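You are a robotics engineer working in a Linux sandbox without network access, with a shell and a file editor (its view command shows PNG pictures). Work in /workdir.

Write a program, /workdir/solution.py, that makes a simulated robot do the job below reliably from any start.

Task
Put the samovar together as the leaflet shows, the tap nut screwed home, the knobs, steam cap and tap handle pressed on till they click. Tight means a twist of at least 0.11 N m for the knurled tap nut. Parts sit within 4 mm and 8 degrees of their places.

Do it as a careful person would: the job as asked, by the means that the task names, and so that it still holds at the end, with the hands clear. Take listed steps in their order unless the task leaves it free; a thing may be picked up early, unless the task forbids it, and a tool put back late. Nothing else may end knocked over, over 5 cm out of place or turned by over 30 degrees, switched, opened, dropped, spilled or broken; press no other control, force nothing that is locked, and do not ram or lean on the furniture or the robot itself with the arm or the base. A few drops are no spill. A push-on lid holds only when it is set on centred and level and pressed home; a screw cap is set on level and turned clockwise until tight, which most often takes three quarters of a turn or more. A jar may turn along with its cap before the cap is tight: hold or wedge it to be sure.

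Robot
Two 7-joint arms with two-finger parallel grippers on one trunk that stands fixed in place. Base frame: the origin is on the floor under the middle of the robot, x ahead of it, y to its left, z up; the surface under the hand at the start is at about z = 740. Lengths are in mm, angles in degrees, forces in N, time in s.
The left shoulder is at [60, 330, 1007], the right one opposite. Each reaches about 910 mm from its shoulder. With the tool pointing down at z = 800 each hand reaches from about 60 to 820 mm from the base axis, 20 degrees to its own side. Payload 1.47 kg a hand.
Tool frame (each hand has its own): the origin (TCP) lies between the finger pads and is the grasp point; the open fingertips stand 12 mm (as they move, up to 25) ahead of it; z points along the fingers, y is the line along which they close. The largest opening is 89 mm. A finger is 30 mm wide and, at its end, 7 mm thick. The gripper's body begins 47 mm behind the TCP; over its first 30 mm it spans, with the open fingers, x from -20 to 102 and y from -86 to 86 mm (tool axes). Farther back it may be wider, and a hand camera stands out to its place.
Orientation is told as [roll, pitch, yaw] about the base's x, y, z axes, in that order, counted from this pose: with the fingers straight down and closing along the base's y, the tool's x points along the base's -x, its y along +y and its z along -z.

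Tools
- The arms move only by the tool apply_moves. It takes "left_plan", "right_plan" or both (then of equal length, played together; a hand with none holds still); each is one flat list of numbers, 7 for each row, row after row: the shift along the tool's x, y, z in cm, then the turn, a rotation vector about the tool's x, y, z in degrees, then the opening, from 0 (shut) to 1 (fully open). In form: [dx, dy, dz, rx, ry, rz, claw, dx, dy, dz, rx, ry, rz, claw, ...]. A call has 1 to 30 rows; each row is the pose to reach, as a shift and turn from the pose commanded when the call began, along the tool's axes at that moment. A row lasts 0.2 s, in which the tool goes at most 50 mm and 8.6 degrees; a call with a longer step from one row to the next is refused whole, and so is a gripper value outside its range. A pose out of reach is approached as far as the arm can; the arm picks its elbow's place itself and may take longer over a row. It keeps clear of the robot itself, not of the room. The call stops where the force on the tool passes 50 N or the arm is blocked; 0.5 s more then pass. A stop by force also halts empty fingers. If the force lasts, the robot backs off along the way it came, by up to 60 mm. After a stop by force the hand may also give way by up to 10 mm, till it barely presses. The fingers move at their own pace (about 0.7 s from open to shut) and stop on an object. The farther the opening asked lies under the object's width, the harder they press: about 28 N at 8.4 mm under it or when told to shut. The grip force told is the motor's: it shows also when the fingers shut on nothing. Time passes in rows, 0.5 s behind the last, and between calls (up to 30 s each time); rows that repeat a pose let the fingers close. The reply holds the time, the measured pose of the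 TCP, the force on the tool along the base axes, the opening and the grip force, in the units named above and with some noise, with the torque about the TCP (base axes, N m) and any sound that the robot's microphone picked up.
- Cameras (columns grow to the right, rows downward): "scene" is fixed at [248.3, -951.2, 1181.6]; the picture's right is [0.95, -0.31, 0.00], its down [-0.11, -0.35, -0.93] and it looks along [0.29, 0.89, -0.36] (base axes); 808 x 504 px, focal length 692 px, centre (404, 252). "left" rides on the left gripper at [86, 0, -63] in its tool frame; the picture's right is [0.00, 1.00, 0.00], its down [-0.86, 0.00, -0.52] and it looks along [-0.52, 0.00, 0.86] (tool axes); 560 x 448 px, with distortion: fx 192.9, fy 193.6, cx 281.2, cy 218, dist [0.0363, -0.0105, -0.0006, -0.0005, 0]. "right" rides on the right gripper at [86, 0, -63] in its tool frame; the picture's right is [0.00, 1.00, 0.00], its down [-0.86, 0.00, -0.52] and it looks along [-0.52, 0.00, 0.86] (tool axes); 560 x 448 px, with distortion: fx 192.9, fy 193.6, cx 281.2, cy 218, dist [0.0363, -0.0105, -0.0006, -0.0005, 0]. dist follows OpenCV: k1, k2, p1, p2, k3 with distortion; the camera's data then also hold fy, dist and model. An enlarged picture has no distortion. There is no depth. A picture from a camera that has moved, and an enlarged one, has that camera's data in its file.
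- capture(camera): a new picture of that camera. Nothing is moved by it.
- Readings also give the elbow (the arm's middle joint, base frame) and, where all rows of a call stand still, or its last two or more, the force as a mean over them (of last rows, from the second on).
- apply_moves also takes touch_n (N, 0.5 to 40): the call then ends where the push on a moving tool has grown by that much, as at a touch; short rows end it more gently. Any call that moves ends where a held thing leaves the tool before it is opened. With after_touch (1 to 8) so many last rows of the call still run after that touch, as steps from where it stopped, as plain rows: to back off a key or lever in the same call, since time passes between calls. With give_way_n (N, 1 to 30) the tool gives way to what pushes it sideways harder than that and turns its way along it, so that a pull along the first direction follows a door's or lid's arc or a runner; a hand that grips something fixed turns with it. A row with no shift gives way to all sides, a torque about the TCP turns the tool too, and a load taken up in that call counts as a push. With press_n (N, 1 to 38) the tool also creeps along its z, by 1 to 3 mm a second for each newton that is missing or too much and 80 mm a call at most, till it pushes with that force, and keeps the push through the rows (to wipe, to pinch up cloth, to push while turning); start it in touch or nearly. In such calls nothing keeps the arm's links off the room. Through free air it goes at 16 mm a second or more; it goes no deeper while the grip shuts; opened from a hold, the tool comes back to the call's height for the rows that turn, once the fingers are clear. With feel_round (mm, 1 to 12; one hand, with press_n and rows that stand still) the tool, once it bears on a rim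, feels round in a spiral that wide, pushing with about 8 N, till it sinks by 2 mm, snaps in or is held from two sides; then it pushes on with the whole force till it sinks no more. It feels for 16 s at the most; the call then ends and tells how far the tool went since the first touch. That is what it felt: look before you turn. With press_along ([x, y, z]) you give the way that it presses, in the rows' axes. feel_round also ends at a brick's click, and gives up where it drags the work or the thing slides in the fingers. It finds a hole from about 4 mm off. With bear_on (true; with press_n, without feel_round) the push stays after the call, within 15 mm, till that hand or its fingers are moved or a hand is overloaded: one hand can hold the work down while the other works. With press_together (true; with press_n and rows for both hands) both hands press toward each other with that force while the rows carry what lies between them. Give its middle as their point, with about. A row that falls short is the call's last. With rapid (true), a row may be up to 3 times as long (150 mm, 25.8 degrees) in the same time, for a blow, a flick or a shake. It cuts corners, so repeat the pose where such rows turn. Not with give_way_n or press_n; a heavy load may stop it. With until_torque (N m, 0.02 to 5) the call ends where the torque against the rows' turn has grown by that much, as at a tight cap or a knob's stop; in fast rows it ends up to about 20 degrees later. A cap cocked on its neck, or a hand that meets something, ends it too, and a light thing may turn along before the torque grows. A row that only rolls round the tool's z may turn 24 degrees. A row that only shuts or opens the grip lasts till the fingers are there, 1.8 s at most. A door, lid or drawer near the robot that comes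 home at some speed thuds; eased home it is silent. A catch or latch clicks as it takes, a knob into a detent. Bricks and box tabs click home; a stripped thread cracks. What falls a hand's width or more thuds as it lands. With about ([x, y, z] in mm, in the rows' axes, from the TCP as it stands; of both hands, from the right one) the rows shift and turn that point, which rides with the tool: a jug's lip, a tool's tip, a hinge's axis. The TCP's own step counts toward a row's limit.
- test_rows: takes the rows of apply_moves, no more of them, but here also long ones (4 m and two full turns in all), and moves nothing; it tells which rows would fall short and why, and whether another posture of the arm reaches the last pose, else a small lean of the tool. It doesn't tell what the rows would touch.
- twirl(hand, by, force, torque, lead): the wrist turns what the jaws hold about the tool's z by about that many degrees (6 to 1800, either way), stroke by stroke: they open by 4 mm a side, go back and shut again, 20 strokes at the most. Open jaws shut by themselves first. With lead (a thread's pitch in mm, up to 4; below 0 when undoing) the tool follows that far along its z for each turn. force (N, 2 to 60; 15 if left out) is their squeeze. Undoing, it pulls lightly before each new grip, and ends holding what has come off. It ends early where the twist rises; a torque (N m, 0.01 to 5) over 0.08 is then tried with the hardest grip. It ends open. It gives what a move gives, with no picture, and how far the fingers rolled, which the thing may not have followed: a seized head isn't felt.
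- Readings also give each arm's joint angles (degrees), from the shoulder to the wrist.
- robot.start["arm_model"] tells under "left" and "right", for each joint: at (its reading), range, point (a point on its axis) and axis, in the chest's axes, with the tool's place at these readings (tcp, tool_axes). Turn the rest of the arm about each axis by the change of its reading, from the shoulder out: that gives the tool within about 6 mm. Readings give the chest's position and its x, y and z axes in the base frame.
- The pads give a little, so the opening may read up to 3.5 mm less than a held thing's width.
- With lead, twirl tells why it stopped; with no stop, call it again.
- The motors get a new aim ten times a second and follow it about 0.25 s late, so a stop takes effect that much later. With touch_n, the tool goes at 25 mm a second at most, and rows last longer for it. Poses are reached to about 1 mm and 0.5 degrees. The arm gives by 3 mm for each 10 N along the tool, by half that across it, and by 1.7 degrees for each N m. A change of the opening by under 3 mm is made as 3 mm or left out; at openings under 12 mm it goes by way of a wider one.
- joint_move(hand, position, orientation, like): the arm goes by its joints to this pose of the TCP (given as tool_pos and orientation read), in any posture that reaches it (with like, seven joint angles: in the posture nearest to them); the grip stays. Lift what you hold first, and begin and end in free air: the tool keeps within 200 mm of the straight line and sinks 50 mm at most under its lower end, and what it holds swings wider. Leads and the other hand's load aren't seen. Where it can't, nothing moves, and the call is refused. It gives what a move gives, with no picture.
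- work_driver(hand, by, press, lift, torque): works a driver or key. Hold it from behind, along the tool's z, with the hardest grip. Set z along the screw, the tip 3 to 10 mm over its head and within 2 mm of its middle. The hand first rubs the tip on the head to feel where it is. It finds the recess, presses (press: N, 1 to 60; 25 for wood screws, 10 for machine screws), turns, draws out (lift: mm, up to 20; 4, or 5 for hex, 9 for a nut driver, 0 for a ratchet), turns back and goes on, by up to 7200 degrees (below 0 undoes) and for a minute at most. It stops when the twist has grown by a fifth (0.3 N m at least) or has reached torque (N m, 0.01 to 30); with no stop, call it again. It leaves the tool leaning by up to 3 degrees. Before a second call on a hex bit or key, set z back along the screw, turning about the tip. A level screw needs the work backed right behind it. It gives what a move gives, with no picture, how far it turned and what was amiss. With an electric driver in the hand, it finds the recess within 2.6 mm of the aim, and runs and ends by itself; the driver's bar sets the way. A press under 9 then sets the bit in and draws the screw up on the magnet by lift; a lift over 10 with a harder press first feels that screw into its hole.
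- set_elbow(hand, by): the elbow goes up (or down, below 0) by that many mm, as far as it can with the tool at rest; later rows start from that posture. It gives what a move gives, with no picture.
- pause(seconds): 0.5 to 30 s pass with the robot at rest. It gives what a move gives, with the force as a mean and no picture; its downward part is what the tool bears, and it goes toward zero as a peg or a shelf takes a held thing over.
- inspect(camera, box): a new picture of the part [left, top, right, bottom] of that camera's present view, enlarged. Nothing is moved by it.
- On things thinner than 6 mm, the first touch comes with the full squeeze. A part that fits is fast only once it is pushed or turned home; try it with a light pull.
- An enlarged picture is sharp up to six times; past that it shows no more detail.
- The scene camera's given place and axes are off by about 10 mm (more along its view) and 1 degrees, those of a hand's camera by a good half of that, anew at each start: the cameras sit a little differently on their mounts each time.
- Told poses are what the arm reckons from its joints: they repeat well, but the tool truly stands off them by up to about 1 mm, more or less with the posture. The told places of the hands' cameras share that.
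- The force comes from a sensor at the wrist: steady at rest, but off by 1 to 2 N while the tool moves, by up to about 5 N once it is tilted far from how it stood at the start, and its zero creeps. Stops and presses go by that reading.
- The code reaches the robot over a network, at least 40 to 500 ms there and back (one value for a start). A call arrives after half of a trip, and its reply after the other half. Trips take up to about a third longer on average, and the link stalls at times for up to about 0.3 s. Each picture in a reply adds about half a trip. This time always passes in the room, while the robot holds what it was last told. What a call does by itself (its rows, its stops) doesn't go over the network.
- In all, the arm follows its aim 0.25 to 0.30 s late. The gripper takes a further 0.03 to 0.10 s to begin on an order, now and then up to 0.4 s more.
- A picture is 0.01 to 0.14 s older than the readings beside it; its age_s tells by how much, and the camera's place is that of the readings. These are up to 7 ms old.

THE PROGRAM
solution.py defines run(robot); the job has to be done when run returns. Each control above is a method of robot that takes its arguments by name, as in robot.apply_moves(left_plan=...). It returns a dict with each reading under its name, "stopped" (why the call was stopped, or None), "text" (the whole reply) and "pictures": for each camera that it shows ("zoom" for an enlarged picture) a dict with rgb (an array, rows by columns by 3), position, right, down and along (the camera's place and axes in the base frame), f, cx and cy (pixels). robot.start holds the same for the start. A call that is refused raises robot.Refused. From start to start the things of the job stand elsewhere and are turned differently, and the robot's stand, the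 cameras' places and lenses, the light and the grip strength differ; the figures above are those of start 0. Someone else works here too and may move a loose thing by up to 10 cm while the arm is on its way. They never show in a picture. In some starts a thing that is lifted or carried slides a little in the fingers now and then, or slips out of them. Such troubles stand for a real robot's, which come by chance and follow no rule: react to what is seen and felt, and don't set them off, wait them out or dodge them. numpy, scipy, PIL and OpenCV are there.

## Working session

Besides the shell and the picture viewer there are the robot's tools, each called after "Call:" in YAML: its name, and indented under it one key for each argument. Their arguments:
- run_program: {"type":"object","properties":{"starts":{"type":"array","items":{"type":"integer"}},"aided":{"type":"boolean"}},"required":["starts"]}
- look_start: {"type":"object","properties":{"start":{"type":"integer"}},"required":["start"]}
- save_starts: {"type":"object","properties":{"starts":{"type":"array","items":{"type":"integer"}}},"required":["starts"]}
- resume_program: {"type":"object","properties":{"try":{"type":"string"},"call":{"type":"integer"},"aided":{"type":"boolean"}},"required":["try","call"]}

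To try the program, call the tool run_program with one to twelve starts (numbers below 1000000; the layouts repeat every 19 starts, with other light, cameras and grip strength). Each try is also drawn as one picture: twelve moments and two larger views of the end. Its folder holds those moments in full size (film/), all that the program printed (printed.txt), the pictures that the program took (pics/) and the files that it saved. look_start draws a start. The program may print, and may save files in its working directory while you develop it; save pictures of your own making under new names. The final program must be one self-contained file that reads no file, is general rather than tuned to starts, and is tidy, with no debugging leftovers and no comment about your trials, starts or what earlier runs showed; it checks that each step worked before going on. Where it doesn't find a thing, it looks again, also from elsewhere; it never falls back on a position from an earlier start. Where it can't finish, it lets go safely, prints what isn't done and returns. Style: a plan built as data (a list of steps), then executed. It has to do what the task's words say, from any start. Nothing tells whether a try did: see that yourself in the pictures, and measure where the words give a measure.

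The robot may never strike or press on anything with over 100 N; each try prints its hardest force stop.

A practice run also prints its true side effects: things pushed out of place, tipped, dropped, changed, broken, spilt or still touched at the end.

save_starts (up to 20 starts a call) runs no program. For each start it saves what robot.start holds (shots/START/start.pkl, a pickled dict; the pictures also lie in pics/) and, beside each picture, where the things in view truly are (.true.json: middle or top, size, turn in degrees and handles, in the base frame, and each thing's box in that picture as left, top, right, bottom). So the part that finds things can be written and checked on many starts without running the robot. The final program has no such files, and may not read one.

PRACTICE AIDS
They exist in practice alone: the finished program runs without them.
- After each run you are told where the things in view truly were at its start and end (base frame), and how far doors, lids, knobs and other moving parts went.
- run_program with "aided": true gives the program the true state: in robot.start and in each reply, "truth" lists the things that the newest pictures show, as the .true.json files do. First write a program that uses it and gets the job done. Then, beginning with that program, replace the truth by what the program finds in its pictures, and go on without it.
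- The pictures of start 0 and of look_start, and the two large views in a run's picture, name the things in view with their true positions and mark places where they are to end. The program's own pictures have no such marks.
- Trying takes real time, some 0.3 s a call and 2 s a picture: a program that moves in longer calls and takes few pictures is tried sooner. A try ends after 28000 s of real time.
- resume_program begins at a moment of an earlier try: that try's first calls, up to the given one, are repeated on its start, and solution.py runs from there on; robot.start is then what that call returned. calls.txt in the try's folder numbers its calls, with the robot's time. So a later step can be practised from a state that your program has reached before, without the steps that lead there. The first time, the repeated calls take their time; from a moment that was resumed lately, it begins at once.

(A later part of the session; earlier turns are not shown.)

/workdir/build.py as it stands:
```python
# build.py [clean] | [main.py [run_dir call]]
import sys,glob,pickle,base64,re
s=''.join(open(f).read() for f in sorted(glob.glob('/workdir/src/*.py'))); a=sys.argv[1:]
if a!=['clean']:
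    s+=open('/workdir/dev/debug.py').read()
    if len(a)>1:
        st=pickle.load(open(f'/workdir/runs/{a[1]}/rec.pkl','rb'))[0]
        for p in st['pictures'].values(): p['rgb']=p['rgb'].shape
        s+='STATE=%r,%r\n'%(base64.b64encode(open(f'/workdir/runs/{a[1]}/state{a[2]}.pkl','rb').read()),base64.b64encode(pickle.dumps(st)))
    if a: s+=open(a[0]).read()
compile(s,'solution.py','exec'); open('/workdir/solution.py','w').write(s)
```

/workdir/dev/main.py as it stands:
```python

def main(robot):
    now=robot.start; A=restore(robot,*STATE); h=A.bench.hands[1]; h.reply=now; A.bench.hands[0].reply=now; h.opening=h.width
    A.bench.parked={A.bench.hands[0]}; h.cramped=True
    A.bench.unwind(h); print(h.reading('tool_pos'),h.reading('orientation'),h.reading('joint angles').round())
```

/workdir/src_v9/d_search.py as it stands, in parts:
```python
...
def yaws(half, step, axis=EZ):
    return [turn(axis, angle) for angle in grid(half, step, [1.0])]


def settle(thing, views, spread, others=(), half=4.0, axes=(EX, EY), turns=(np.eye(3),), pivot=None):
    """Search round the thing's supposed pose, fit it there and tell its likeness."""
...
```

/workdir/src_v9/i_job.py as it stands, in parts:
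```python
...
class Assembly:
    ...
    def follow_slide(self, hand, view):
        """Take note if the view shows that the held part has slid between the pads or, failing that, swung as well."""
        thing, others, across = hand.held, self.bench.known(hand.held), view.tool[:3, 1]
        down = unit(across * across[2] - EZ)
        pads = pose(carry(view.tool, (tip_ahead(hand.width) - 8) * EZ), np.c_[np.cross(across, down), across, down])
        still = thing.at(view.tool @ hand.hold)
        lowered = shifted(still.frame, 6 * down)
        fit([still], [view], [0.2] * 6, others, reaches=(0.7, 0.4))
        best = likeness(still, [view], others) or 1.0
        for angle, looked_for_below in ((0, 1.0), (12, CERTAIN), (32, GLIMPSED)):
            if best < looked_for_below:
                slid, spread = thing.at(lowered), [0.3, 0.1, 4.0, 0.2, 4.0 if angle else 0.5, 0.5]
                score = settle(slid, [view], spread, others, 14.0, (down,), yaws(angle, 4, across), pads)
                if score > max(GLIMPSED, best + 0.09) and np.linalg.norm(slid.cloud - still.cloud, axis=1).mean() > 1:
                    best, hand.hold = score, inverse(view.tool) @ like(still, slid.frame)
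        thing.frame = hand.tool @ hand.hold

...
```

```bash
cd /workdir && python3 - <<'E'
p='src/i_job.py'; s=open(p).read()
a="""                score = settle(slid, [view], spread, others, 14.0, (down,), yaws(angle, 4, across), pads)
"""
b="""                score = settle(slid, [view], spread, others, half=14.0, axes=(down,), turns=yaws(angle, 4, across),
                               pivot=pads)
"""
assert a in s; open(p,'w').write(s.replace(a,b))
E
cat src/e_hand.py src/f_plan.py
```

```text
# ---------------------------------------------------------------- the hands

FINGERS_DOWN = np.diag([-1.0, 1.0, -1.0])
ROW_MM, ROW_DEGREES, MOST_ROWS = 42.0, 8.2, 26
WRIST_BACK, WRIST_OFFSET, WRIST_LIMIT = 247.0, 76.0, 165.0
ARM_SPAN, ARMS_APART = (165.0, 636.0), 185.0
ELBOW_UP = [0, -35, 0, 120, 0, 90, 0]


class Trouble(Exception):
    """Something did not go as planned."""


class Hand:
    def __init__(self, robot, side):
        self.robot, self.side = robot, side
        self.sign = 1 if side == "left" else -1
        self.reply = robot.start
        self.chest = np.array(robot.start["chest position"], float)
        self.shoulder, self.other_shoulder = (self.chest + robot.start["arm_model"][arm]["point"][0]
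                                              for arm in ("left", "right")[::self.sign])
        self.lens = robot.start["pictures"][side]
        self.mount = Mount(inverse(self.tool) @ told_camera(self.lens), np.ones(3))
        self.opening = FULL_OPENING
        self.held = self.hold = self.gap = self.source = None
        self.clicks = 0
        self.cramped, self.shunned = False, []

    def reading(self, name):
        return np.array(self.reply[f"{self.side}_{name}"], float)

    @property
    def tool(self):
        roll, pitch, yaw = self.reading("orientation")
        return pose(self.reading("tool_pos"), turn(EZ, yaw) @ turn(EY, pitch) @ turn(EX, roll) @ FINGERS_DOWN)

    @property
    def width(self):
        return float(self.reading("gripper_width"))

    @property
    def force(self):
        return self.reading("contact_force")

    @property
    def caught(self):
        """Whether more pulls on the hand than any part weighs."""
        return np.linalg.norm(self.force) > 8.5

    def twist(self, point):
        """The torque on the tool about the upright through that point."""
        return (self.reading("wrist_torque") + np.cross(self.tool[:3, 3] - point, self.force) / 1000)[2]

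    def outward(self, tool):
        away = tool[:3, 3] - self.shoulder
        return unit(away - tool[:3, 2] * (away @ tool[:3, 2]))

    def wrist_angle(self, tool):
        """About where the last joint stands at that pose, counted about the tool's z."""
        return -heading(self.outward(tool) @ tool[:3, :3])

    def wrist(self, tool):
        return tool[:3, 3] - WRIST_BACK * tool[:3, 2] - WRIST_OFFSET * self.outward(tool)

    def strain(self, tool):
        """0 for a pose that the arm takes with ease, rising to infinity out of its reach."""
        arm, angle = self.wrist(tool) - self.shoulder, abs(self.wrist_angle(tool))
        span = np.linalg.norm(arm)
        apart = np.linalg.norm((carry(tool, -WRIST_BACK * EZ) - [self.other_shoulder, self.chest])[:, :2], axis=1).min()
        room = min(min(span, 2 * np.linalg.norm(arm[:2])) - ARM_SPAN[0], 2 * (apart - ARMS_APART))
        if room < 0 or span > ARM_SPAN[1] or angle > WRIST_LIMIT:
            return np.inf
        straight = 40 - angle_between(tool[:3, 2], tool[:3, 3] - self.shoulder)
        missed = sum(np.abs(np.delete(difference(tool, aim), 2)).max() < 35 for aim in self.shunned)
        return (max(0, span - ARM_SPAN[1] + 25) / 10 + max(0, 55 - room) / 10
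                + max(0, angle - 135) / 20 + max(0, straight) / 3 + 10 * missed)

    def least_height(self, tool):
        """How high the tool has to pass that place, for the wrist to keep away from the shoulder."""
        arm = self.wrist(tool) - self.shoulder
        square = (ARM_SPAN[0] + 35) ** 2 - arm[:2] @ arm[:2]
        return tool[2, 3] - arm[2] + np.sqrt(square) if square > 0 else TABLE_Z

    def note(self, reply):
        self.reply = reply
        self.clicks += any(line.startswith("heard") and ("snap" in line or "click" in line)
                           for line in reply["text"].splitlines())
        self.follow_load()
        return reply["stopped"]

    def follow_load(self):
        if self.held:
            self.held.frame = self.tool @ self.hold
            if self.width < min(self.gap / 2, 5.0):
                lost, self.held = self.held, None
                lost.astray = True
                raise Trouble(f"the {lost.name} slipped out of the fingers")

    def rows(self, tools):
        back = inverse(self.tool)
        return [float(value) for tool in tools for value in (
            *(back @ tool)[:3, 3] / 10, *rotvec((back @ tool)[:3, :3]), self.opening / FULL_OPENING)]

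    def play(self, tools, **options):
        return self.note(self.robot.apply_moves(**{f"{self.side}_plan": self.rows(tools)}, **options))

    def move(self, *waypoints, rest=2, pace=1.0, **options):
        """Go through the waypoints in straight lines; tells why the move was stopped, if it was."""
        tools, last = [], self.tool
        for waypoint in waypoints:
            step = difference(waypoint, last)
            count = int(max(np.linalg.norm(step[:3]) / ROW_MM, np.linalg.norm(step[3:]) / ROW_DEGREES) / pace) + 1
            tools += [nudged(last, step * (k + 1) / count) for k in range(count)]
            last = waypoint
        while tools:
            turned = [np.linalg.norm(difference(tool, self.tool)[3:]) > 165 for tool in tools[:MOST_ROWS]]
            count = turned.index(True) if any(turned) else len(turned)
            batch, tools = tools[:count], tools[count:]
            stopped = self.play(batch + batch[-1:] * (0 if tools else rest), **options)
            if stopped:
                return stopped
            if tools:
                tools.insert(0, batch[-1])
        return None

    def go(self, *waypoints, near=3.0, **options):
        """A move through free air, which has to end that near to its aim.  A light touch counts if felt twice."""
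        for again, way in enumerate((waypoints, waypoints[-1:])):
            stopped = self.move(*way, **options)
            if stopped and (again or "touch_n" not in options):
                self.shunned.append(waypoints[-1])
                raise Trouble(f"the {self.side} hand was {stopped}")
            if np.abs(difference(self.tool, way[-1])).max() < near:
                return
        self.cramped = True
        self.shunned.append(waypoints[-1])
        raise Trouble(f"the {self.side} hand fell short of its aim")

    @property
    def wound_up(self):
        return self.cramped or abs(self.reading("joint angles")[0]) > 120

    def unwind(self):
        """Lift the hand high, if need be away from the trunk, and take the arm to an easy posture by its joints."""
        rest, self.cramped = self.shoulder + [290, self.sign * 130, 110], False
        for way in (EZ, EZ + self.sign * EY, EZ + EX, EZ):
            self.move(shifted(self.tool, (rest[2] - self.tool[2, 3]) * way), pace=0.4)
        if self.tool[2, 3] > rest[2] - 50:
            self.note(self.robot.joint_move(hand=self.side, position=rest.tolist(), like=ELBOW_UP,
                                            orientation=[0, 0, heading(self.shoulder - rest)]))

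    def creep(self, height, force):
        """Go slowly up, or down if the height is negative, till the hand or its load meets that force."""
        return self.move(shifted(self.tool, height * EZ), touch_n=force, pace=0.1, rest=0)

    def rise(self, height):
        self.move(shifted(self.tool, height * EZ), pace=0.4, rest=1)

    def open_to(self, opening):
        self.opening = float(np.clip(opening, 0, FULL_OPENING))
        self.play([self.tool])

    def way_to(self, goal):
        """Poses from here to the goal, with the wrist turning the way that its range allows."""
        start = self.tool
        joint = -self.sign * self.reading("joint angles")[6]
        now = joint + wrapped(self.wrist_angle(start) - joint)
        lean = rotvec(swing(start[:3, 2], goal[:3, 2]))
        roll = heading(goal[:3, 0] @ turn(lean, 1.0) @ start[:3, :3])
        roll += 360 * round((self.wrist_angle(goal) - now - roll) / 360)
        shift = goal[:3, 3] - start[:3, 3]
        count = int(max(np.linalg.norm(shift[:2]) / 30, np.hypot(roll, np.linalg.norm(lean)) / (ROW_DEGREES - 0.2))) + 1
        return [pose(start[:3, 3] + s * shift, turn(lean, s) @ start[:3, :3] @ turn(EZ, s * roll))
                for s in np.linspace(0, 1, count + 1)]

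    def picture(self, box):
        return self.robot.inspect(camera=self.side, box=[int(round(v)) for v in box])["pictures"]["zoom"]

    def look_round(self):
        """The camera's whole view ahead of the fingers, twice enlarged."""
        boxes = [(x, y, x + 288, y + 230) for x, y in product((0, 272), (0, 120))]
        return View(stitched([self.picture(box) for box in boxes]), self.mount, self.width)

    def look_at(self, points, margin=8.0):
        """An enlarged view that holds the points."""
        seen = local(self.tool @ self.mount.told @ self.mount.error, points)
        seen[:, 2] = np.maximum(seen[:, 2], 30)
        size = np.array(self.lens["rgb"].shape[1::-1])
        pixels = np.clip([self.lens["cx"], self.lens["cy"]] + self.lens["f"] * seen[:, :2] / seen[:, 2:], 0, size)
        extent = np.ptp(pixels, axis=0) + 2 * margin * self.lens["f"] / seen[:, 2].mean()
        half = size / 2 * np.clip((extent / size).max(), 1 / 6, 1)
        middle = np.clip((pixels.min(0) + pixels.max(0)) / 2, half, size - half)
        return View(self.picture([*(middle - half), *(middle + half)]), self.mount, self.width)

    def viewpoint(self, point, distance, wrist, pitch=10.0, aside=0.0):
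        """The pose from which the camera looks down on a point, with the wrist about at that angle."""
        rotation = turn(EZ, heading(point - self.shoulder) + 180 - wrist) @ turn(EY, pitch) @ FINGERS_DOWN
        eye = point - rotation @ (distance * unit(np.array([-0.35, 0, 1])) + aside * EY)
        best = pose(eye - rotation @ self.mount.told[:3, 3], rotation)
        inward = unit((self.shoulder - point) * [1, 1, 0])
        pull = min(range(-200, 400, 20), key=lambda pull: self.strain(shifted(best, pull * inward)) + abs(pull) / 25)
        return shifted(best, pull * inward)


# ---------------------------------------------------------------- the plan

ROUND = 15


@dataclass(frozen=True)
class Hold:
    """How a kind of part is gripped: across `width`, between the heights `low` and `high` on it.

    It looks the same after a turn by `symmetry`, and leans by `lies` when it rests on its tray.
    `lying` lists the ways to take it then, each as a cost, the pads' place along its axis, their least
    shift aside from it, the width between them and their turn from the axis.
    """
    width: float
    low: float
    high: float
    symmetry: int = ROUND
    lies: float = 0.0
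    lying: tuple = ()


HOLDS = {
    "drip bowl": Hold(58, 18, 27, lying=((0, 16, 0, 57, 0),)),
    "tap cone": Hold(10, 26, 46),
    "tap nut": Hold(27, 1.5, 12),
    "tap handle": Hold(5.7, 20, 34, symmetry=180, lies=103,
                       lying=((0, 27, 0, 31.5, 0), (2, 19, 0, 31.5, 0), (2, 35, 0, 31.5, 0), (3, -5, 0, 17, 0))),
    "grip": Hold(18, 31, 31, lies=90, lying=((0, 31, 0, 18, 0), (2, 19, 0, 18, 0), (2, 43, 0, 18, 0))),
    "fire tube": Hold(42, 115, 140, lying=((0, 127, 0, 42, 0), (0.1, 70, 0, 42, 0), (1, 13, 0, 42, 0))),
    "basket": Hold(12.8, 63.5, 74, lying=((0, 69, 0, 12.8, 0), (0, 28, 0, 35, 0))),
    "lid": Hold(52, 17, 30, symmetry=360),
    "steam cap": Hold(17, 1.5, 10, lying=((0, 7, 0, 17, 0), (0, 3, 0, 17, 0))),
    "knob": Hold(20, 5, 20, lying=((0, 15, 0, 20, 0), (0, 12, 0, 20, 0))),
    "crown": Hold(76, 20, 42, lying=((0, 31, 0, 74.5, 0), (0, 6, 0, 50, 0))),
    "teapot": Hold(54, 59, 70, symmetry=360, lying=((0, 70, 0, 54, 0), (0, 74, 0, 54, 0))),
    "strainer": Hold(53, 37, 45, lying=((0, 41, 0, 53, 0), (0, 18, 0, 42.5, 0))),
    "teapot lid": Hold(16.5, 15.5, 29, lying=((0, 7, 0, 52, 0),)),
}


@dataclass(frozen=True, eq=False)
class Step:
    """One part put in its place.

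    seat is the part's place in the frame of the thing that it goes `on`.  The part comes down from
    `hover` mm above its seat, after a level move from `slide` if something hangs over the seat.
    A part that hides its seat is held `aside` for the look.  It comes to rest `loose` mm above its
    seat, and has gone in once it is within `slack` mm of that.  One that would swing between the pads
    is pushed only lightly till it is down to where its seat `guides` it.  `then` names the work that follows.
    """
    part: str
    on: str
    seat: np.ndarray
    hover: float
    then: tuple = ()
    loose: float = 0.0
    slide: tuple = (0, 0, 0)
    aside: float = 0.0
    slack: float = 3.0
    guides: float = np.inf


ALONG_Y = turn(EX, -90)
PLAN = [
    Step("drip bowl", "body", pose(RING_AT + 5.8 * EZ), 7.5, slide=(0, -24, 0), slack=4),
    Step("tap cone", "body", pose(TAP_AT + 66 * EZ), 34),
    Step("tap nut", "tap cone", pose(14 * EZ), 47, then=("screw",), loose=6, slack=2),
    Step("tap handle", "tap cone", pose(35 * EZ), 25, then=("click",), loose=1.5),
    Step("grip", "body", pose((-FORK_X, -31, FORK_Z), ALONG_Y), 22, slack=5),
    Step("grip", "body", pose((FORK_X, -31, FORK_Z), ALONG_Y), 22, slack=5),
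    Step("fire tube", "body", pose(52 * EZ), 20),
    Step("basket", "fire tube", pose(78 * EZ), 76, guides=56),
    Step("lid", "body", pose(144 * EZ), 70, aside=95),
    Step("steam cap", "lid", pose((0, VENT_Y, BOSS_Z)), 21, then=("click",), loose=1),
    Step("knob", "lid", pose((-PIN_X, 0, BOSS_Z)), 21, then=("click",), loose=1),
    Step("knob", "lid", pose((PIN_X, 0, BOSS_Z)), 21, then=("click", "straighten"), loose=1),
    Step("crown", "fire tube", pose(128 * EZ), 40),
    Step("teapot", "crown", pose(32 * EZ), 20, aside=70),
    Step("strainer", "teapot", pose(34 * EZ), 50),
    Step("teapot lid", "strainer", pose(38 * EZ), 26, then=("centre",)),
]
```

```bash
cd /workdir && cat lg; ./lg runs/033_start208 94 112 | cut -c1-220 | head -60; for s in 224 228 232; do tail -5 runs/033_start$s/printed.txt | cut -c1-200; done
```

```text
#!/bin/bash
# lg run_dir from_call to_call [grep -v pattern]
awk -v a=$2 -v b=$3 '{n=substr($1,2)+0} n>=a&&n<=b' runs/$1/log.txt | sed -E 's/ [0-9]+s r[0-9]+\]/]/; s/array//; s/stopped in row ([0-9]+).*changed by as much.*/TOUCH\1/; s/ +/ /g; s/, /,/g; s/\[ /[/g; s/ \]/]/g; s/\{.touch_n.: ([0-9.]+)\}/t\1/; s/ Tz -?0\.0[0-2]? / /; s/ moved / /' | grep -Ev "${4:-XXXX}" | cut -c1-${W:-190}
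           ~^^^^^^^^^^^^^
  File "solution.py", line 2020, in follow_slide
    score = settle(slid, [view], spread, others, 14.0, (down,), yaws(angle, 4, across), pads)
TypeError: settle() takes from 3 to 4 positional arguments but 8 were given

           ~^^^^^^^^^^^^^
  File "solution.py", line 2020, in follow_slide
    score = settle(slid, [view], spread, others, 14.0, (down,), yaws(angle, 4, across), pads)
TypeError: settle() takes from 3 to 4 positional arguments but 8 were given

           ~^^^^^^^^^^^^^
  File "solution.py", line 2020, in follow_slide
    score = settle(slid, [view], spread, others, 14.0, (down,), yaws(angle, 4, across), pads)
TypeError: settle() takes from 3 to 4 positional arguments but 8 were given
awk: fatal: cannot open file `runs/runs/033_start208/log.txt' for reading: No such file or directory
```

```bash
cd /workdir && python3 build.py clean && awk 'length>120{print FILENAME": "FNR": "length}' solution.py; python3 - <<'E'
import ast,re,collections
s=open('/workdir/solution.py').read()
t=ast.parse(s)
names=[]
for n in ast.walk(t):
    if isinstance(n,(ast.FunctionDef,ast.ClassDef)): names.append(n.name)
for n in t.body:
    if isinstance(n,ast.Assign):
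        for x in ast.walk(n.targets[0]):
            if isinstance(x,ast.Name): names.append(x.id)
    if isinstance(n,(ast.Import,ast.ImportFrom)): names+= [a.asname or a.name for a in n.names]
c=collections.Counter(re.findall(r'\w+',s))
print([n for n in names if c[n]<2], len(s.splitlines()))
E
./lg 033_start208 94 112 | cut -c1-200 | head -40
```

```text
[] 2273
[94] see readings steam cap 0.79 [0.11 0.15 1.77 0.03 -0.64 -1.94] at [403.11 -88.66 745.64] lean 0.7 err 
[94] see readings steam cap 0.79 [-0.01 -0. 0.05 -0. 0.02 -1.36] at [403.11 -88.66 745.69] lean 0.7 err 
[94] see readings steam cap 0.79 [0.13 0.11 -2.11 -0.16 -0.79 2.24] at [403.14 -88.7 745.75] lean 0.9 err 
[94] see readings steam cap 0.79 [-0.03 0.04 -0.06 0.13 0.17 1.4] at [403.11 -88.66 745.69] lean 0.7 err 
[94] see readings steam cap 0.79 [0.13 0.11 -6. -0.16 -0.78 1.6] at [403.13 -88.7 745.87] lean 0.8 err 
[94] see readings steam cap 0.78 [-0.06 0.05 -0.2 0.22 0.31 1.47] at [403.08 -88.65 745.67] lean 0.5 err 
[94] see readings steam cap 0.79 [0.12 0.11 -10.78 -0.19 -0.79 2.19] at [403.13 -88.7 746.09] lean 0.9 err 
[94] see readings steam cap 0.78 [-0.05 0.06 -0.42 0.25 0.34 1.73] at [403.07 -88.64 745.67] lean 0.5 err 
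[94] search steam cap [0.64] [403.36 -88.86 740.94] lean 0 
[94] search steam cap [0.41 0.4] [401.87 -97.25 748.35] lean 89 
[94] search steam cap [0.38 0.38] [401.64 -93.72 753.06] lean 131 
[94] search steam cap [0.66] [403.04 -88.66 754.87] lean 180 
[94] !! lies steam cap lean 0 [58.15 -66.71 12.75]
[94] !! PUSH steam cap lean 0 [58.15 -66.71 12.75] 8s ('right',([0.85,0. ,-0.53]),array([77.79,18.68,-0.]))
[95] r 23 [374.6,-138.0,939.4] [-0.7,58.0,-105.6] F [0.0,1.9,0.7] Tz -0.04 w 0.0 19.3 j7 -125.1 
[96] r 5 t8.0 [374.7,-136.5,815.4] [0.1,58.0,-104.9] F [0.1,2.0,0.7] Tz -0.04 w 0.0 19.5 j7 -156.4 
[97] r 12 t5.0 [391.9,-72.3,774.9] [0.2,58.0,-104.9] F [0.0,2.0,0.7] Tz -0.06 w 0.0 19.3 j7 -166.8 
[98] r 21 t4.0 [395.4,-84.8,774.9] [0.1,58.0,-104.9] F [-0.1,1.7,0.6] Tz -0.06 w 0.0 18.7 j7 -166.1 TOUCH5
[99] r 13 [376.8,-147.9,817.1] [0.1,58.0,-104.9] F [0.1,1.9,0.7] Tz -0.04 w 0.0 19.0 j7 -155.9 
[100] r 3 [377.0,-148.4,932.2] [0.1,57.9,-105.0] F [-0.4,2.0,0.8] Tz -0.08 w 0.0 18.8 j7 -127.4 
[101] r 13 [447.9,-130.6,942.2] [0.0,10.1,-36.4] F [-0.2,-0.1,0.7] w 88.8 0.0 j7 -125.7 
[102] r 3 t8.0 [446.6,-131.5,929.6] [0.0,10.2,-36.4] F [-0.2,-0.2,0.8] w 88.8 0.1 j7 -125.8 
[104] r 17 [365.2,-129.9,858.6] [0.2,10.0,-146.9] F [-0.5,0.3,0.3] w 88.8 0.0 j7 -25.0 
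[105] r 3 t8.0 [364.8,-129.5,837.4] [-0.1,10.4,-146.5] F [-0.4,0.3,0.1] w 88.8 0.0 j7 -25.2 
[107] r 1 [365.5,-128.9,852.3] [-0.1,10.4,-146.5] F [-0.5,0.3,0.0] w 88.8 0.1 j7 -25.6 
[108] r 17 [394.7,-53.2,931.9] [0.0,10.3,103.2] F [0.1,0.0,0.0] w 88.8 0.0 j7 87.0 
[109] r 3 t8.0 [394.5,-53.3,922.3] [-0.1,9.9,103.2] F [-0.1,-0.2,0.2] w 88.8 0.0 j7 86.7 
[110] see readings steam cap 0.15 [4.11 2.1 -0.16 0.09 2.31 -0.02] at [410.66 -99.69 745.59] lean 2.3 err 
[110] see readings steam cap 0.11 [1.75 -1.25 -0.45 2.89 0.06 0.07] at [412.41 -100.94 745.14] lean 3.8 err 
[110] see readings steam cap 0.13 [-0.79 2.9 -0.92 -1.97 -12.13 -0.12] at [405.76 -98.89 748.84] lean 12.3 err 
[110] see readings steam cap 0.12 [-0.21 -0.83 -0.54 -1.89 1.64 -0.5] at [405.55 -99.72 748.29] lean 11.2 err 
[110] see readings steam cap 0.13 [5.82 0.18 0.32 -1.96 -6.98 -0.09] at [412.37 -101.62 754.07] lean 7.3 err 
[110] see readings steam cap 0.13 [2.06 -0.15 -0.24 -0.64 -4.71 0.09] at [414.43 -101.77 753.83] lean 12.0 err 
[110] see readings steam cap 0.13 [2.33 0.86 -1.21 -3.65 -11.97 -0.44] at [408.88 -100.93 757.54] lean 12.5 err 
[110] see readings steam cap 0.16 [3.35 -0.49 0.95 -2.03 -9.7 -2.87] at [412.23 -101.43 758.5] lean 22.4 err 
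[110] search steam cap [0.85] [400.78 -120.18 742.85] lean 0 
[110] !! RECOVERED steam cap
[110] == state strainer
[110] plan strainer right cost 0.0 tilt 0>-0 open 73 to [468.21 -28.81 915.]
[111] r 1 [394.1,-53.3,926.9] [-0.1,9.9,103.2] F [-0.1,-0.1,0.0] w 88.8 0.1 j7 86.8 
```

```bash
cd /workdir && cat src/c_vision.py src/d_search.py
```

```text
# ---------------------------------------------------------------- seeing

BINS, BURNT = 8, 240
WOOD = np.array([195.0, 152.0, 113.0])


@dataclass(eq=False)
class Thing:
    name: str
    shape: Shape
    frame: np.ndarray = None
    seated: bool = False
    astray: bool = False
    sunk: float = 0.0

    @property
    def centre(self):
        return carry(self.frame, self.shape.centre)

    @property
    def lean(self):
        return angle_between(self.frame[:3, 2], EZ)

    @property
    def cloud(self):
        return carry(self.frame, self.shape.cloud)

    def at(self, frame):
        return Thing(self.name, self.shape, frame)


def as_one(first, *more):
    """Several things as a single one, in the frame of the first."""
    lathes = [lathe.moved(inverse(first.frame) @ thing.frame) for thing in more for lathe in thing.shape.lathes]
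    return Thing(first.name, Shape(*first.shape.lathes, *lathes) if more else first.shape, first.frame, first.seated)


def told_camera(picture):
    u, _, v = np.linalg.svd(np.transpose([picture["right"], picture["down"], picture["along"]]))
    return pose(picture["position"], u @ v)


@dataclass(eq=False)
class Mount:
    """A hand camera's told place on the tool, its colour balance, and its true place relative to the told one."""
    told: np.ndarray
    balance: np.ndarray
    error: np.ndarray = field(default_factory=pose)

    def balance_by(self, wood):
        """Take the balance from colours of the table; a channel that is burnt out there follows the others."""
        tone = np.median(wood, axis=0)
        self.balance = np.where(tone > BURNT, (WOOD / tone).min(), WOOD / tone)


def stitched(pictures):
    """One picture out of several enlarged ones that were taken from the same place."""
    f = float(np.mean([picture["f"] for picture in pictures]))
    spans = np.array([(np.array([(0, 0), p["rgb"].shape[1::-1]]) - [p["cx"], p["cy"]]) * f / p["f"]
                      for p in pictures])
    low = spans[:, 0].min(0) + 8
    size = tuple((spans[:, 1].max(0) - 8 - low).astype(int))
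    total = weight = 1e-9
    for picture, span in zip(pictures, spans):
        scale = f / picture["f"]
        warp = np.c_[np.eye(2) * scale, span[0] - low + (scale - 1) / 2]
        share = np.outer(*[np.bartlett(n) + 1e-3 for n in picture["rgb"].shape[:2]]).astype(np.float32)
        rgb, share = (cv2.warpAffine(image, warp, size, flags=cv2.INTER_CUBIC, borderMode=cv2.BORDER_REPLICATE)
                      for image in (np.ascontiguousarray(picture["rgb"]), share))
        total, weight = total + rgb * share[..., None] ** 2, weight + share[..., None] ** 2
    return {**pictures[-1], "rgb": np.rint(total / weight), "f": f, "cx": -low[0], "cy": -low[1]}


class View:
    """An enlarged picture of a hand camera."""

    def __init__(self, picture, mount, opening):
        self.rgb = np.ascontiguousarray(picture["rgb"], np.uint8)
        self.size = np.array(self.rgb.shape[1::-1])
        self.f = float(picture["f"])
        self.middle = np.array([picture["cx"], picture["cy"]]) - 0.5
        self.told, self.mount, self.opening = told_camera(picture), mount, opening
        self.wobble = np.zeros(6)
        self.tones = cv2.GaussianBlur(5 * (self.rgb + np.float32(10)) ** 0.7, (0, 0), 0.9)
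        self.burnt = cv2.blur(self.rgb, (3, 3)).min(2) > BURNT
        self._edge_distances = self._colours = None

    @property
    def tool(self):
        return self.told @ inverse(self.mount.told)

    @property
    def camera(self):
        return nudged(self.told @ self.mount.error, self.wobble)

    @property
    def eye(self):
        return self.camera[:3, 3]

    def pixels(self, points):
        seen = local(self.camera, points)
        return self.middle + self.f * seen[..., :2] / np.maximum(seen[..., 2:], 1e-3)

    def rays(self, pixels):
        flat = (np.asarray(pixels, float) - self.middle) / self.f
        return np.concatenate([flat, np.ones_like(flat[..., :1])], -1) @ self.camera[:3, :3].T

    def on_level(self, pixels, height):
        rays, eye = self.rays(pixels), self.eye
        return eye + rays * (height - eye[2]) / np.minimum(rays[..., 2:], -1e-3)

    def holds(self, pixels, border=3):
        return ((pixels >= border) & (pixels < self.size - 1 - border)).all(-1)

    def scale(self, point):
        """Pixels to the mm at that point."""
        return self.f / max(local(self.camera, point)[2], 20.0)

    def behind_hand(self, points):
        eye = local(self.tool, self.eye)
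        rays = (local(self.tool, points) - eye)[:, None, None] + 1e-9
        crossings = (hand_boxes(self.opening)[:12] + [[-1.5], [1.5]] - eye) / rays
        enter, leave = crossings.min(2).max(2), crossings.max(2).min(2)
        return ((enter < leave) & (enter < 1) & (leave > 0)).any(1)

    def sees(self, points, things):
        """Whether each point is in the picture, hidden neither by the hand nor by the things."""
        clear, eye = self.holds(self.pixels(points)), self.eye
        clear[clear] = ~self.behind_hand(points[clear])
        rays = unit(points - eye)
        for thing in things:
            near = clear & (np.linalg.norm(np.cross(thing.centre - eye, rays), axis=1) < thing.shape.radius)
            if near.any():
                clear[near] = ~thing.shape.hides(local(thing.frame, eye), local(thing.frame, points[near]))
        return clear

    def edges_of(self, thing, others=(), spacing=6.0):
        """The thing's visible edge points, and the edges' normals in the picture."""
        spacing = np.clip(spacing / self.scale(thing.centre), thing.shape.radius / 60, thing.shape.radius / 6)
        points, tangents, outline = thing.shape.edges(local(thing.frame, self.eye), spacing)
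        points, tangents = carry(thing.frame, points), tangents @ thing.frame[:3, :3].T
        clear = self.sees(points, [thing] + [other for other in others if other is not thing])
        along = unit(self.pixels(points[clear] + 0.1 * tangents[clear]) - self.pixels(points[clear]))
        return points[clear], along[:, ::-1] * [1, -1], outline[clear]

    def sample(self, image, pixels):
        return cv2.remap(image, pixels.astype(np.float32), None, cv2.INTER_LINEAR,
                         borderMode=cv2.BORDER_REPLICATE)

    def colours(self, points):
        """The colours of those points that are in view."""
        return self.sample(self.rgb, self.pixels(points)[None])[0][self.sees(points, ())] + 0.5

    def balanced(self, blur):
        """The picture as in the usual light; red and green that are burnt out on the table are made up from blue."""
        raw = cv2.GaussianBlur(self.rgb.astype(np.float32), (0, 0), blur)
        rgb = raw * self.mount.balance
        washed = (raw > BURNT) & (rgb[..., 2:] < 1.3 * WOOD[2]) & ~self.burnt[..., None]
        return np.where(washed, np.maximum(rgb, rgb[..., 2:] * WOOD / WOOD[2]), rgb).astype(np.float32)

    def burnt_at(self, points):
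        """Whether the picture is plain white all round each point."""
        around = self.pixels(points)[:, None] + [(-2, -2), (-2, 2), (2, -2), (2, 2)]
        return self.sample(self.burnt.view(np.uint8), around).all(1)

    def steps_across(self, pixels, normals, reach):
        """The three strongest steps in tone along each normal: their offsets and their weights."""
        offsets = np.arange(-reach - 2, reach + 3)
        line = pixels[:, None] + offsets[:, None] * normals[:, None]
        aside = (normals[:, ::-1] * [1, -1])[:, None]
        tones = sum(self.sample(self.tones, line + k * aside) for k in (-1.5, 0, 1.5)) / 3
        slope = np.linalg.norm(tones[:, 2:] - tones[:, :-2], axis=2) / 2
        before, here, after = slope[:, :-2], slope[:, 1:-1], slope[:, 2:]
        peaks = np.where((here >= before) & (here > after) & (here > 1.2), here, 0)
        fine = offsets[2:-2] + 0.5 * (after - before) / np.maximum(2 * here - before - after, 1e-6)
        best = np.argsort(-peaks, axis=1)[:, :3]
        strength = np.take_along_axis(peaks, best, 1)
        return (np.where(strength > 0, np.take_along_axis(fine, best, 1), 1e4),
                strength ** 2 / (strength ** 2 + 4.0 ** 2))

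    @property
    def edge_distances(self):
        """For each direction, the distance to the nearest edge that runs so, in quarter pixels."""
        if self._edge_distances is None:
            tones = cv2.GaussianBlur(self.tones, (0, 0), 0.7)
            dx, dy = (cv2.Sobel(tones, cv2.CV_32F, k, 1 - k) for k in (1, 0))
            channel = np.argmax(dx * dx + dy * dy, axis=2)[..., None]
            dx, dy = (np.take_along_axis(d, channel, 2)[..., 0] for d in (dx, dy))
            low = max(9.0, 2.0 * np.percentile(np.hypot(dx, dy), 40))
            edges = cv2.Canny((4 * dx).astype(np.int16), (4 * dy).astype(np.int16),
                              4 * low, 8 * low, L2gradient=True) > 0
            direction = np.arctan2(dy, dx) / np.pi * BINS
            maps = []
            for k in range(BINS):
                alike = edges & (np.abs((direction - k + BINS / 2) % BINS - BINS / 2) < 1.0)
                distance = cv2.distanceTransform((~alike).astype(np.uint8), cv2.DIST_L2, 3)
                maps.append(np.minimum(distance, 63).astype(np.float32) * 4)
            self._edge_distances = np.array(maps).astype(np.uint8)
        return self._edge_distances

    def colour_distance(self, points, colour):
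        """How many pixels each point lies from a patch of that colour."""
        if self._colours is None:
            hue, saturation, value = cv2.split(cv2.cvtColor(self.balanced(1.0), cv2.COLOR_RGB2HSV))
            hue, chroma = wrapped(hue), saturation * value
            glare = self.burnt | (value > 0.9 * np.percentile(value, 99.9)) & (saturation < 0.25)
            masks = {BRASS: glare | (hue < 85) & (chroma > 12) & (((hue > 36) & (saturation > 0.25))
                                                                  | ((hue > 12) & (saturation > 0.68))),
                     COPPER: (hue > -25) & (chroma > 10) & (((hue < 21) & (saturation > 0.2))
                                                            | ((hue < 30) & (saturation > 0.55))),
                     BLACK: (value < 120) & (chroma < 14 + 0.15 * value),
                     PALE: self.burnt | (value > 50) & (saturation < 0.25)}
            self._colours = np.array([
                np.minimum(cv2.distanceTransform(1 - cv2.medianBlur(masks[k].astype(np.uint8), 3),
                                                 cv2.DIST_L2, 3), 255) for k in sorted(masks)], np.uint8)
        pixels = np.rint(np.clip(self.pixels(points), 0, self.size - 1)).astype(int)
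        return self._colours[colour, pixels[:, 1], pixels[:, 0]]

    def edge_support(self, points, normals, slack):
        """How well each edge point lies on an edge of the picture, from 0 to 1."""
        pixels = np.rint(np.clip(self.pixels(points), 0, self.size - 1)).astype(int)
        direction = np.rint(np.arctan2(normals[:, 1], normals[:, 0]) / np.pi * BINS).astype(int) % BINS
        falloff = np.exp(-0.5 * (np.arange(256, dtype=np.float32) / 4 / slack) ** 2)
        return falloff[self.edge_distances[direction, pixels[..., 1], pixels[..., 0]]]


def edge_rows(view, points, normals, pivot):
    """How far the edge points move across their edges, in pixels, per mm and degree of the thing."""
    camera = view.camera
    seen = local(camera, points)
    pull = np.c_[normals, -(normals * seen[:, :2]).sum(1) / seen[:, 2]] * view.f / seen[:, 2:]
    pull = pull @ camera[:3, :3].T
    return np.c_[pull, np.radians(np.cross(points - pivot, pull))]


def fit(things, views, spread, others=(), reaches=(2.0, 1.2, 0.7, 0.4), mount=None, pivot=None):
    """Move the things until their edges lie on those in the views.

    spread tells how far they may be from where they are now, along and about the pivot's axes.
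    With a mount, that camera's true place is fitted along with them.
    """
    pivots = [pose(thing.centre) if pivot is None else pivot for thing in things]
    expected = [inverse(about) @ thing.frame for about, thing in zip(pivots, things)]
    moves = np.zeros((len(things), 6))
    slack = np.concatenate([*[spread] * len(things), *[[0.3] * 3 + [0.04] * 3 if mount else [1e-3] * 6] * len(views),
                            [8.0] * 3 + [0.8] * 3 if mount else [1e-3] * 6])
    for reach in reaches:
        matches = []
        for (i, thing), (j, view) in product(enumerate(things), enumerate(views)):
            points, normals, _ = view.edges_of(thing, others)
            if len(points) > 8:
                scale, pixels = view.scale(thing.centre), view.pixels(points)
                span = int(np.clip(reach * scale, 2, 40))
                offsets, weights = view.steps_across(pixels, normals, span)
                worth = min(1.0, 40 / len(points)) / (0.2 + (0.2 * scale) ** 2 + (span / 8) ** 2)
                matches.append((i, j, local(thing.frame, points), normals, span,
                                (pixels * normals).sum(1)[:, None] + offsets, worth * weights))
        for _ in range(5):
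            normal = np.diag(slack ** -2.0)
            drift = np.concatenate([*moves, *[view.wobble * bool(mount) for view in views],
                                    difference(mount.error, pose()) if mount else np.zeros(6)])
            push = -drift / slack ** 2
            for i, j, own, normals, span, found, weights in matches:
                view, points = views[j], carry(things[i].frame, own)
                misses = found - (view.pixels(points) * normals).sum(1)[:, None]
                trust = weights / (1 + (misses / (0.5 + span / 3)) ** 2) ** 2
                miss = np.take_along_axis(misses, trust.argmax(1)[:, None], 1)[:, 0]
                by_thing = edge_rows(view, points, normals, carry(pivots[i], moves[i, :3]))
                by_camera = -edge_rows(view, points, normals, view.eye)
                rows = np.c_[by_thing @ np.kron(np.eye(2), pivots[i][:3, :3]), by_camera,
                             by_camera @ np.kron(np.eye(2), view.told[:3, :3])]
                where = (6 * np.array([[i], [len(things) + j], [len(things) + len(views)]]) + range(6)).ravel()
                weighted = rows.T * trust.max(1)
                normal[np.ix_(where, where)] += weighted @ rows
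                push[where] += weighted @ miss
            steps = np.linalg.solve(normal, push).reshape(-1, 6)
            moves += steps[:len(things)]
            for thing, about, move, frame in zip(things, pivots, moves, expected):
                thing.frame = about @ nudged(pose(), move) @ frame
            if mount:
                for view, step in zip(views, steps[len(things):]):
                    view.wobble = view.wobble + step
                mount.error = nudged(mount.error, steps[-1])


# ---------------------------------------------------------------- finding things

TRAY_SIZE, TRAY_CORNER, TRAY_EDGE_Z, TRAY_RIM_Z = np.array([300.8, 280.8]), 14.0, 3.0, 8.0
ON_A_LEVEL = [4.0, 4.0, 0.7, 0.3, 0.3, 8.0]
LYING = [4.0, 4.0, 0.4, 1.0, 1.0, 8.0]
ANY_WAY = [4.0, 4.0, 3.0, 8.0, 8.0, 8.0]
PROPPED = (11, 22, 33)


def blueness(view):
    """About 0.2 for the trays' blue, 0 for the pale floor and -0.2 for the table's wood and what is burnt out."""
    red, _, blue = cv2.split(view.balanced(1.2))
    lean = (blue - red) / (blue + red + 20) + np.interp(red, (0, 50, 150, 220), (0, 0.09, 0.09, 0.03))
    return np.where(view.burnt, -0.2, lean)


def tray_region(view, near):
    """The middle of the tray-sized blue patch near a point, and its outline in pixels."""
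    mask = cv2.morphologyEx((blueness(view) > 0.08).astype(np.uint8), cv2.MORPH_OPEN, np.ones((5, 5)))
    patches = []
    for outline in cv2.findContours(mask, cv2.RETR_EXTERNAL, cv2.CHAIN_APPROX_SIMPLE)[0]:
        ground = view.on_level(outline[:, 0], TABLE_Z + TRAY_FLOOR)[:, :2].astype(np.float32)
        middle, sides, _ = cv2.minAreaRect(ground)
        distance = np.linalg.norm(np.subtract(middle, near[:2]))
        if cv2.contourArea(ground) > 0.2 * TRAY_SIZE.prod() and max(sides) < 1.5 * TRAY_SIZE[0] and distance < 320:
            patches.append((distance + 2 * np.abs(sides - TRAY_SIZE).sum(), np.array(middle), outline))
    return min(patches, key=lambda patch: patch[0], default=(np.inf, None, None))[1:]


def tray_border(view, near):
    """Pixels where the tray's blue meets the table's wood."""
    _, outline = tray_region(view, near)
    if outline is None:
        return np.zeros((0, 2))
    blue = blueness(view)
    band = cv2.polylines(np.zeros(blue.shape, np.uint8), [cv2.convexHull(outline)], True, 1, 21)
    wood = np.percentile(blue[band > 0], 20)
    cool = (blue > 0.4 * wood).astype(np.uint8)
    border = cool - cv2.erode(cool, cv2.getStructuringElement(cv2.MORPH_CROSS, (3, 3)))
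    for beside, size in ((blue > 0.08, 13), (blue < 0.65 * wood, 9)):
        border &= cv2.dilate(beside.astype(np.uint8), np.ones((size, size)))
    return np.argwhere(border & band)[::5, ::-1]


def beyond_tray(tray, points):
    """How far the points lie outside the tray's outline; negative inside."""
    out = np.abs(local(tray, points)[..., :2]) - TRAY_SIZE / 2 + TRAY_CORNER
    return np.linalg.norm(np.maximum(out, 0), axis=-1) + np.minimum(out.max(-1), 0) - TRAY_CORNER


def fit_tray(views, middle):
    """Fit the tray's place and, with it, how the camera of these views sits on its mount."""
    mount, borders = views[0].mount, [tray_border(view, middle) for view in views]

    def misses(x):
        mount.error = nudged(pose(), x[:6])
        ground = np.vstack([view.on_level(b, TABLE_Z + TRAY_EDGE_Z) for view, b in zip(views, borders)])
        return np.r_[beyond_tray(pose([*x[6:8], TABLE_Z], turn(EZ, x[8])), ground), x[:3] / 8, x[3:6]]

    fits = []
    for yaw in (0, 30, 60, 90, 120, 150):
        fits.append(least_squares(misses, np.r_[np.zeros(6), middle, yaw], loss="cauchy", f_scale=6, max_nfev=25))
    best = min(fits, key=lambda result: result.cost)
    for scale in (2.0, 0.7):
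        best = least_squares(misses, best.x, loss="cauchy", f_scale=scale)
    on_outline = np.abs(misses(best.x)) < 2.0
    yaw = (best.x[8] + 90) % 180 - 90
    return pose([*best.x[6:8], TABLE_Z], turn(EZ, yaw)) if on_outline.sum() > 200 else None


def likeness(thing, views, others=()):
    """How well the views bear out the thing in its place, from 0 to 1; None if they don't show it."""
    edges, weights, colours = [], [], []
    for view in views:
        points, normals, outline = view.edges_of(thing, others)
        if len(points) > 12:
            edges.append(view.edge_support(points, normals, max(1.1, 0.35 * view.scale(thing.centre))))
            weights.append(np.where(outline, 1.0, 0.4) * np.where(view.burnt_at(points), 0.3, 1.0))
            every = slice(None, None, 1 + len(thing.shape.skin) // 300)
            skin = carry(thing.frame, thing.shape.skin[every])
            seen = view.sees(skin, [thing, *others])
            colours.append(view.colour_distance(skin[seen], thing.shape.colours[every][seen]) < 1.5)
    if not edges:
        return None
    colours = np.concatenate(colours)
    tint = min(1.0, 0.6 + colours.sum() / max(len(colours), 1))
    return tint * float(np.average(np.concatenate(edges), weights=np.concatenate(weights)))


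def shift_scores(thing, views, shifts, step, others=()):
    """The summed support of the thing's edges for each shift of it, and the most that it could be."""
    total, count = np.zeros(len(shifts)), 8.0
    for view in views:
        points, normals, outline = view.edges_of(thing, others, spacing=7.0)
        every = slice(None, None, 1 + len(points) // 150)
        weights = np.where(outline[every], 1.0, 0.4)
        slack = max(1.2, 0.6 * step * view.scale(thing.centre))
        total += view.edge_support(points[every] + shifts[:, None], normals[every], slack) @ weights
        count += weights.sum()
    return total, count


def grid(half, step, axes=(EX, EY)):
    line = step * np.arange(-round(half / step), round(half / step) + 1)
    return np.array(list(product(line, repeat=len(axes)))) @ np.array(axes)


def yaws(half, step, axis=EZ):
    return [turn(axis, angle) for angle in grid(half, step, [1.0])]


def settle(thing, views, spread, others=(), half=4.0, axes=(EX, EY), turns=(np.eye(3),), pivot=None):
    """Search round the thing's supposed pose, fit it there and tell its likeness."""
    step = max(0.7, half / 10)
    shifts, tried = grid(half, step, axes), []
    for rotation in turns:
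        frame = turned(thing.frame, thing.centre if pivot is None else pivot[:3, 3], rotation)
        support, most = shift_scores(thing.at(frame), views, shifts, step, others)
        far = np.linalg.norm(shifts, axis=1) / half + min(1.0, np.linalg.norm(rotvec(rotation)) / 4)
        evidence = support - (0.25 + 0.01 * far) * most
        tried.append((evidence.max(), shifted(frame, shifts[evidence.argmax()])))
    thing.frame = max(tried, key=lambda item: item[0])[1]
    fit([thing], views, spread, others, pivot=pivot)
    return likeness(thing, views, others) or 0.0


def resting_ways(shape):
    """The rotations in which a shape can rest on a level or, if it is flat, propped up; upright first."""
    side = np.c_[shape.cloud[:, 1], shape.cloud[:, 2]]
    hull = cv2.approxPolyDP(cv2.convexHull(side.astype(np.float32)), 0.3, True)[:, 0].astype(float)
    weight = shape.skin.mean(0)[1:]
    ways = list(PROPPED) if shape.height < shape.radius / 2 else []
    for a, b in zip(hull, np.roll(hull, -1, axis=0)):
        length, along = np.linalg.norm(b - a), (weight - a) @ unit(b - a)
        down = unit(a + along * unit(b - a) - weight)
        if -1.5 < along < length + 1.5 and down[0] < 0.02 and length > min(6.0, shape.radius / 2.5):
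            ways.append(np.degrees(np.arctan2(abs(down[0]), -down[1])))
    return [turn(EX, tilt) for tilt in sorted(set(np.round(ways)))]


def search(thing, views, tilts, middle, half, floor, others):
    """Where round a point the views show this kind of thing best: (likeness, frame), best first.

    What is round about the thing is looked for first, and then how it is spun about its axis.
    """
    shape, step, cell = thing.shape, np.clip(thing.shape.radius / 8, 2.0, 5.0), 80.0
    coaxial = [lathe for lathe in shape.lathes if lathe.frame[2, 2] > 0.99 and np.linalg.norm(lathe.frame[:2, 3]) < 8]
    round_shape = Shape(*coaxial) if len(coaxial) < len(shape.lathes) else shape
    guesses, bulky = [], [other for other in others if other.name == "body"]
    for tilt, corner in product(tilts, grid(half, cell) + [*middle[:2], 0]):
        standing = abs(tilt[2, 2]) > 0.99
        sought = shape if thing.name == "tap handle" and not standing else round_shape
        centres = corner + grid(cell / 2, step)
        centres[:, 2] = floor(centres) - ((shape.cloud - shape.centre) @ tilt[2]).min()
        votes, shown = np.zeros((2, len(centres)))
        for view in views:
            if view.sees(centres[len(centres) // 2][None], ())[0]:
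                held = view.holds(view.pixels(centres))
                shown += held
                votes += held & (view.colour_distance(centres, shape.colours[0])
                                 < min(0.7 * shape.radius, 25 if standing or shape.radius > 60 else 8)
                                 * view.scale(centres[0]))
        centres = centres[(votes > 0.6 * shown) & (shown >= min(2, len(views)))]
        for other in others:
            centres = centres[~inside(other, centres)]
        centres = centres[np.sum([view.sees(centres, bulky) for view in views], axis=0) >= min(2, len(views))]
        for yaw in (0,) if standing else range(0, 360, 15):
            if len(centres):
                frame = pose(centres.mean(0), turn(EZ, yaw) @ tilt) @ pose(-shape.centre)
                shifts = centres - centres.mean(0)
                support, most = shift_scores(Thing(thing.name, sought, frame), views, shifts, step)
                guess = Thing(thing.name, sought, shifted(frame, shifts[support.argmax()]))
                guesses.append((support.max() / most, guess))
    found, visited = [], []
    for _, guess in sorted(guesses, key=lambda item: -item[0]):
        if len(visited) < 6 and sum(np.linalg.norm(guess.centre - seen) < 15 for seen in visited) < 2:
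            visited.append(guess.centre)
            standing = abs(guess.frame[2, 2]) > 0.99
            spread = ON_A_LEVEL if standing else LYING if guess.shape is shape else ANY_WAY
            score = settle(guess, views, spread, others, half=step * 0.7, turns=yaws(0 if standing else 8, 4))
            if guess.shape is not shape:
                guess.shape = shape
                spins = yaws(180 * (len(visited) < 3), 200 / shape.radius, guess.frame[:3, 2])
                score = settle(guess, views, spread, others, half=1.4, turns=spins)
            found.append((score * exposed(guess, views, others), guess.frame))
    return sorted(found, key=lambda item: -item[0])


def inside(thing, points):
    """Whether the points lie within the thing's main lathe, its hollows included."""
    own, (radius, height) = local(thing.frame, points), thing.shape.lathes[0].start.T
    widest = np.where(height < own[:, 2:] + 10, radius, 0).max(axis=1, initial=0)
    return (np.hypot(own[:, 0], own[:, 1]) < widest + 2) & (own[:, 2] > -3) & (own[:, 2] < thing.shape.height + 5)


def exposed(thing, views, others):
    """Whether the other things leave enough of the thing in view to judge by."""
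    seen, most = (sum(len(view.edges_of(thing, before)[0]) for view in views) for before in (others, ()))
    return seen > 0.45 * most


def shows_through(thing, views, others):
    """How well the views bear out those edges of other things that the thing would hide, from 0 to 1."""
    support = [np.zeros(10)]
    for view, other in product(views, others):
        if np.linalg.norm(other.centre - thing.centre) < other.shape.radius + thing.shape.radius:
            points, normals, _ = view.edges_of(other, others)
            hidden = ~view.sees(points, [thing])
            support.append(view.edge_support(points[hidden], normals[hidden], max(1.1, 0.5 * view.scale(thing.centre))))
    return float(np.concatenate(support).mean())
```

```bash
cd /workdir && python3 build.py && cp -r src src_v10
```

```text
(no output)
```

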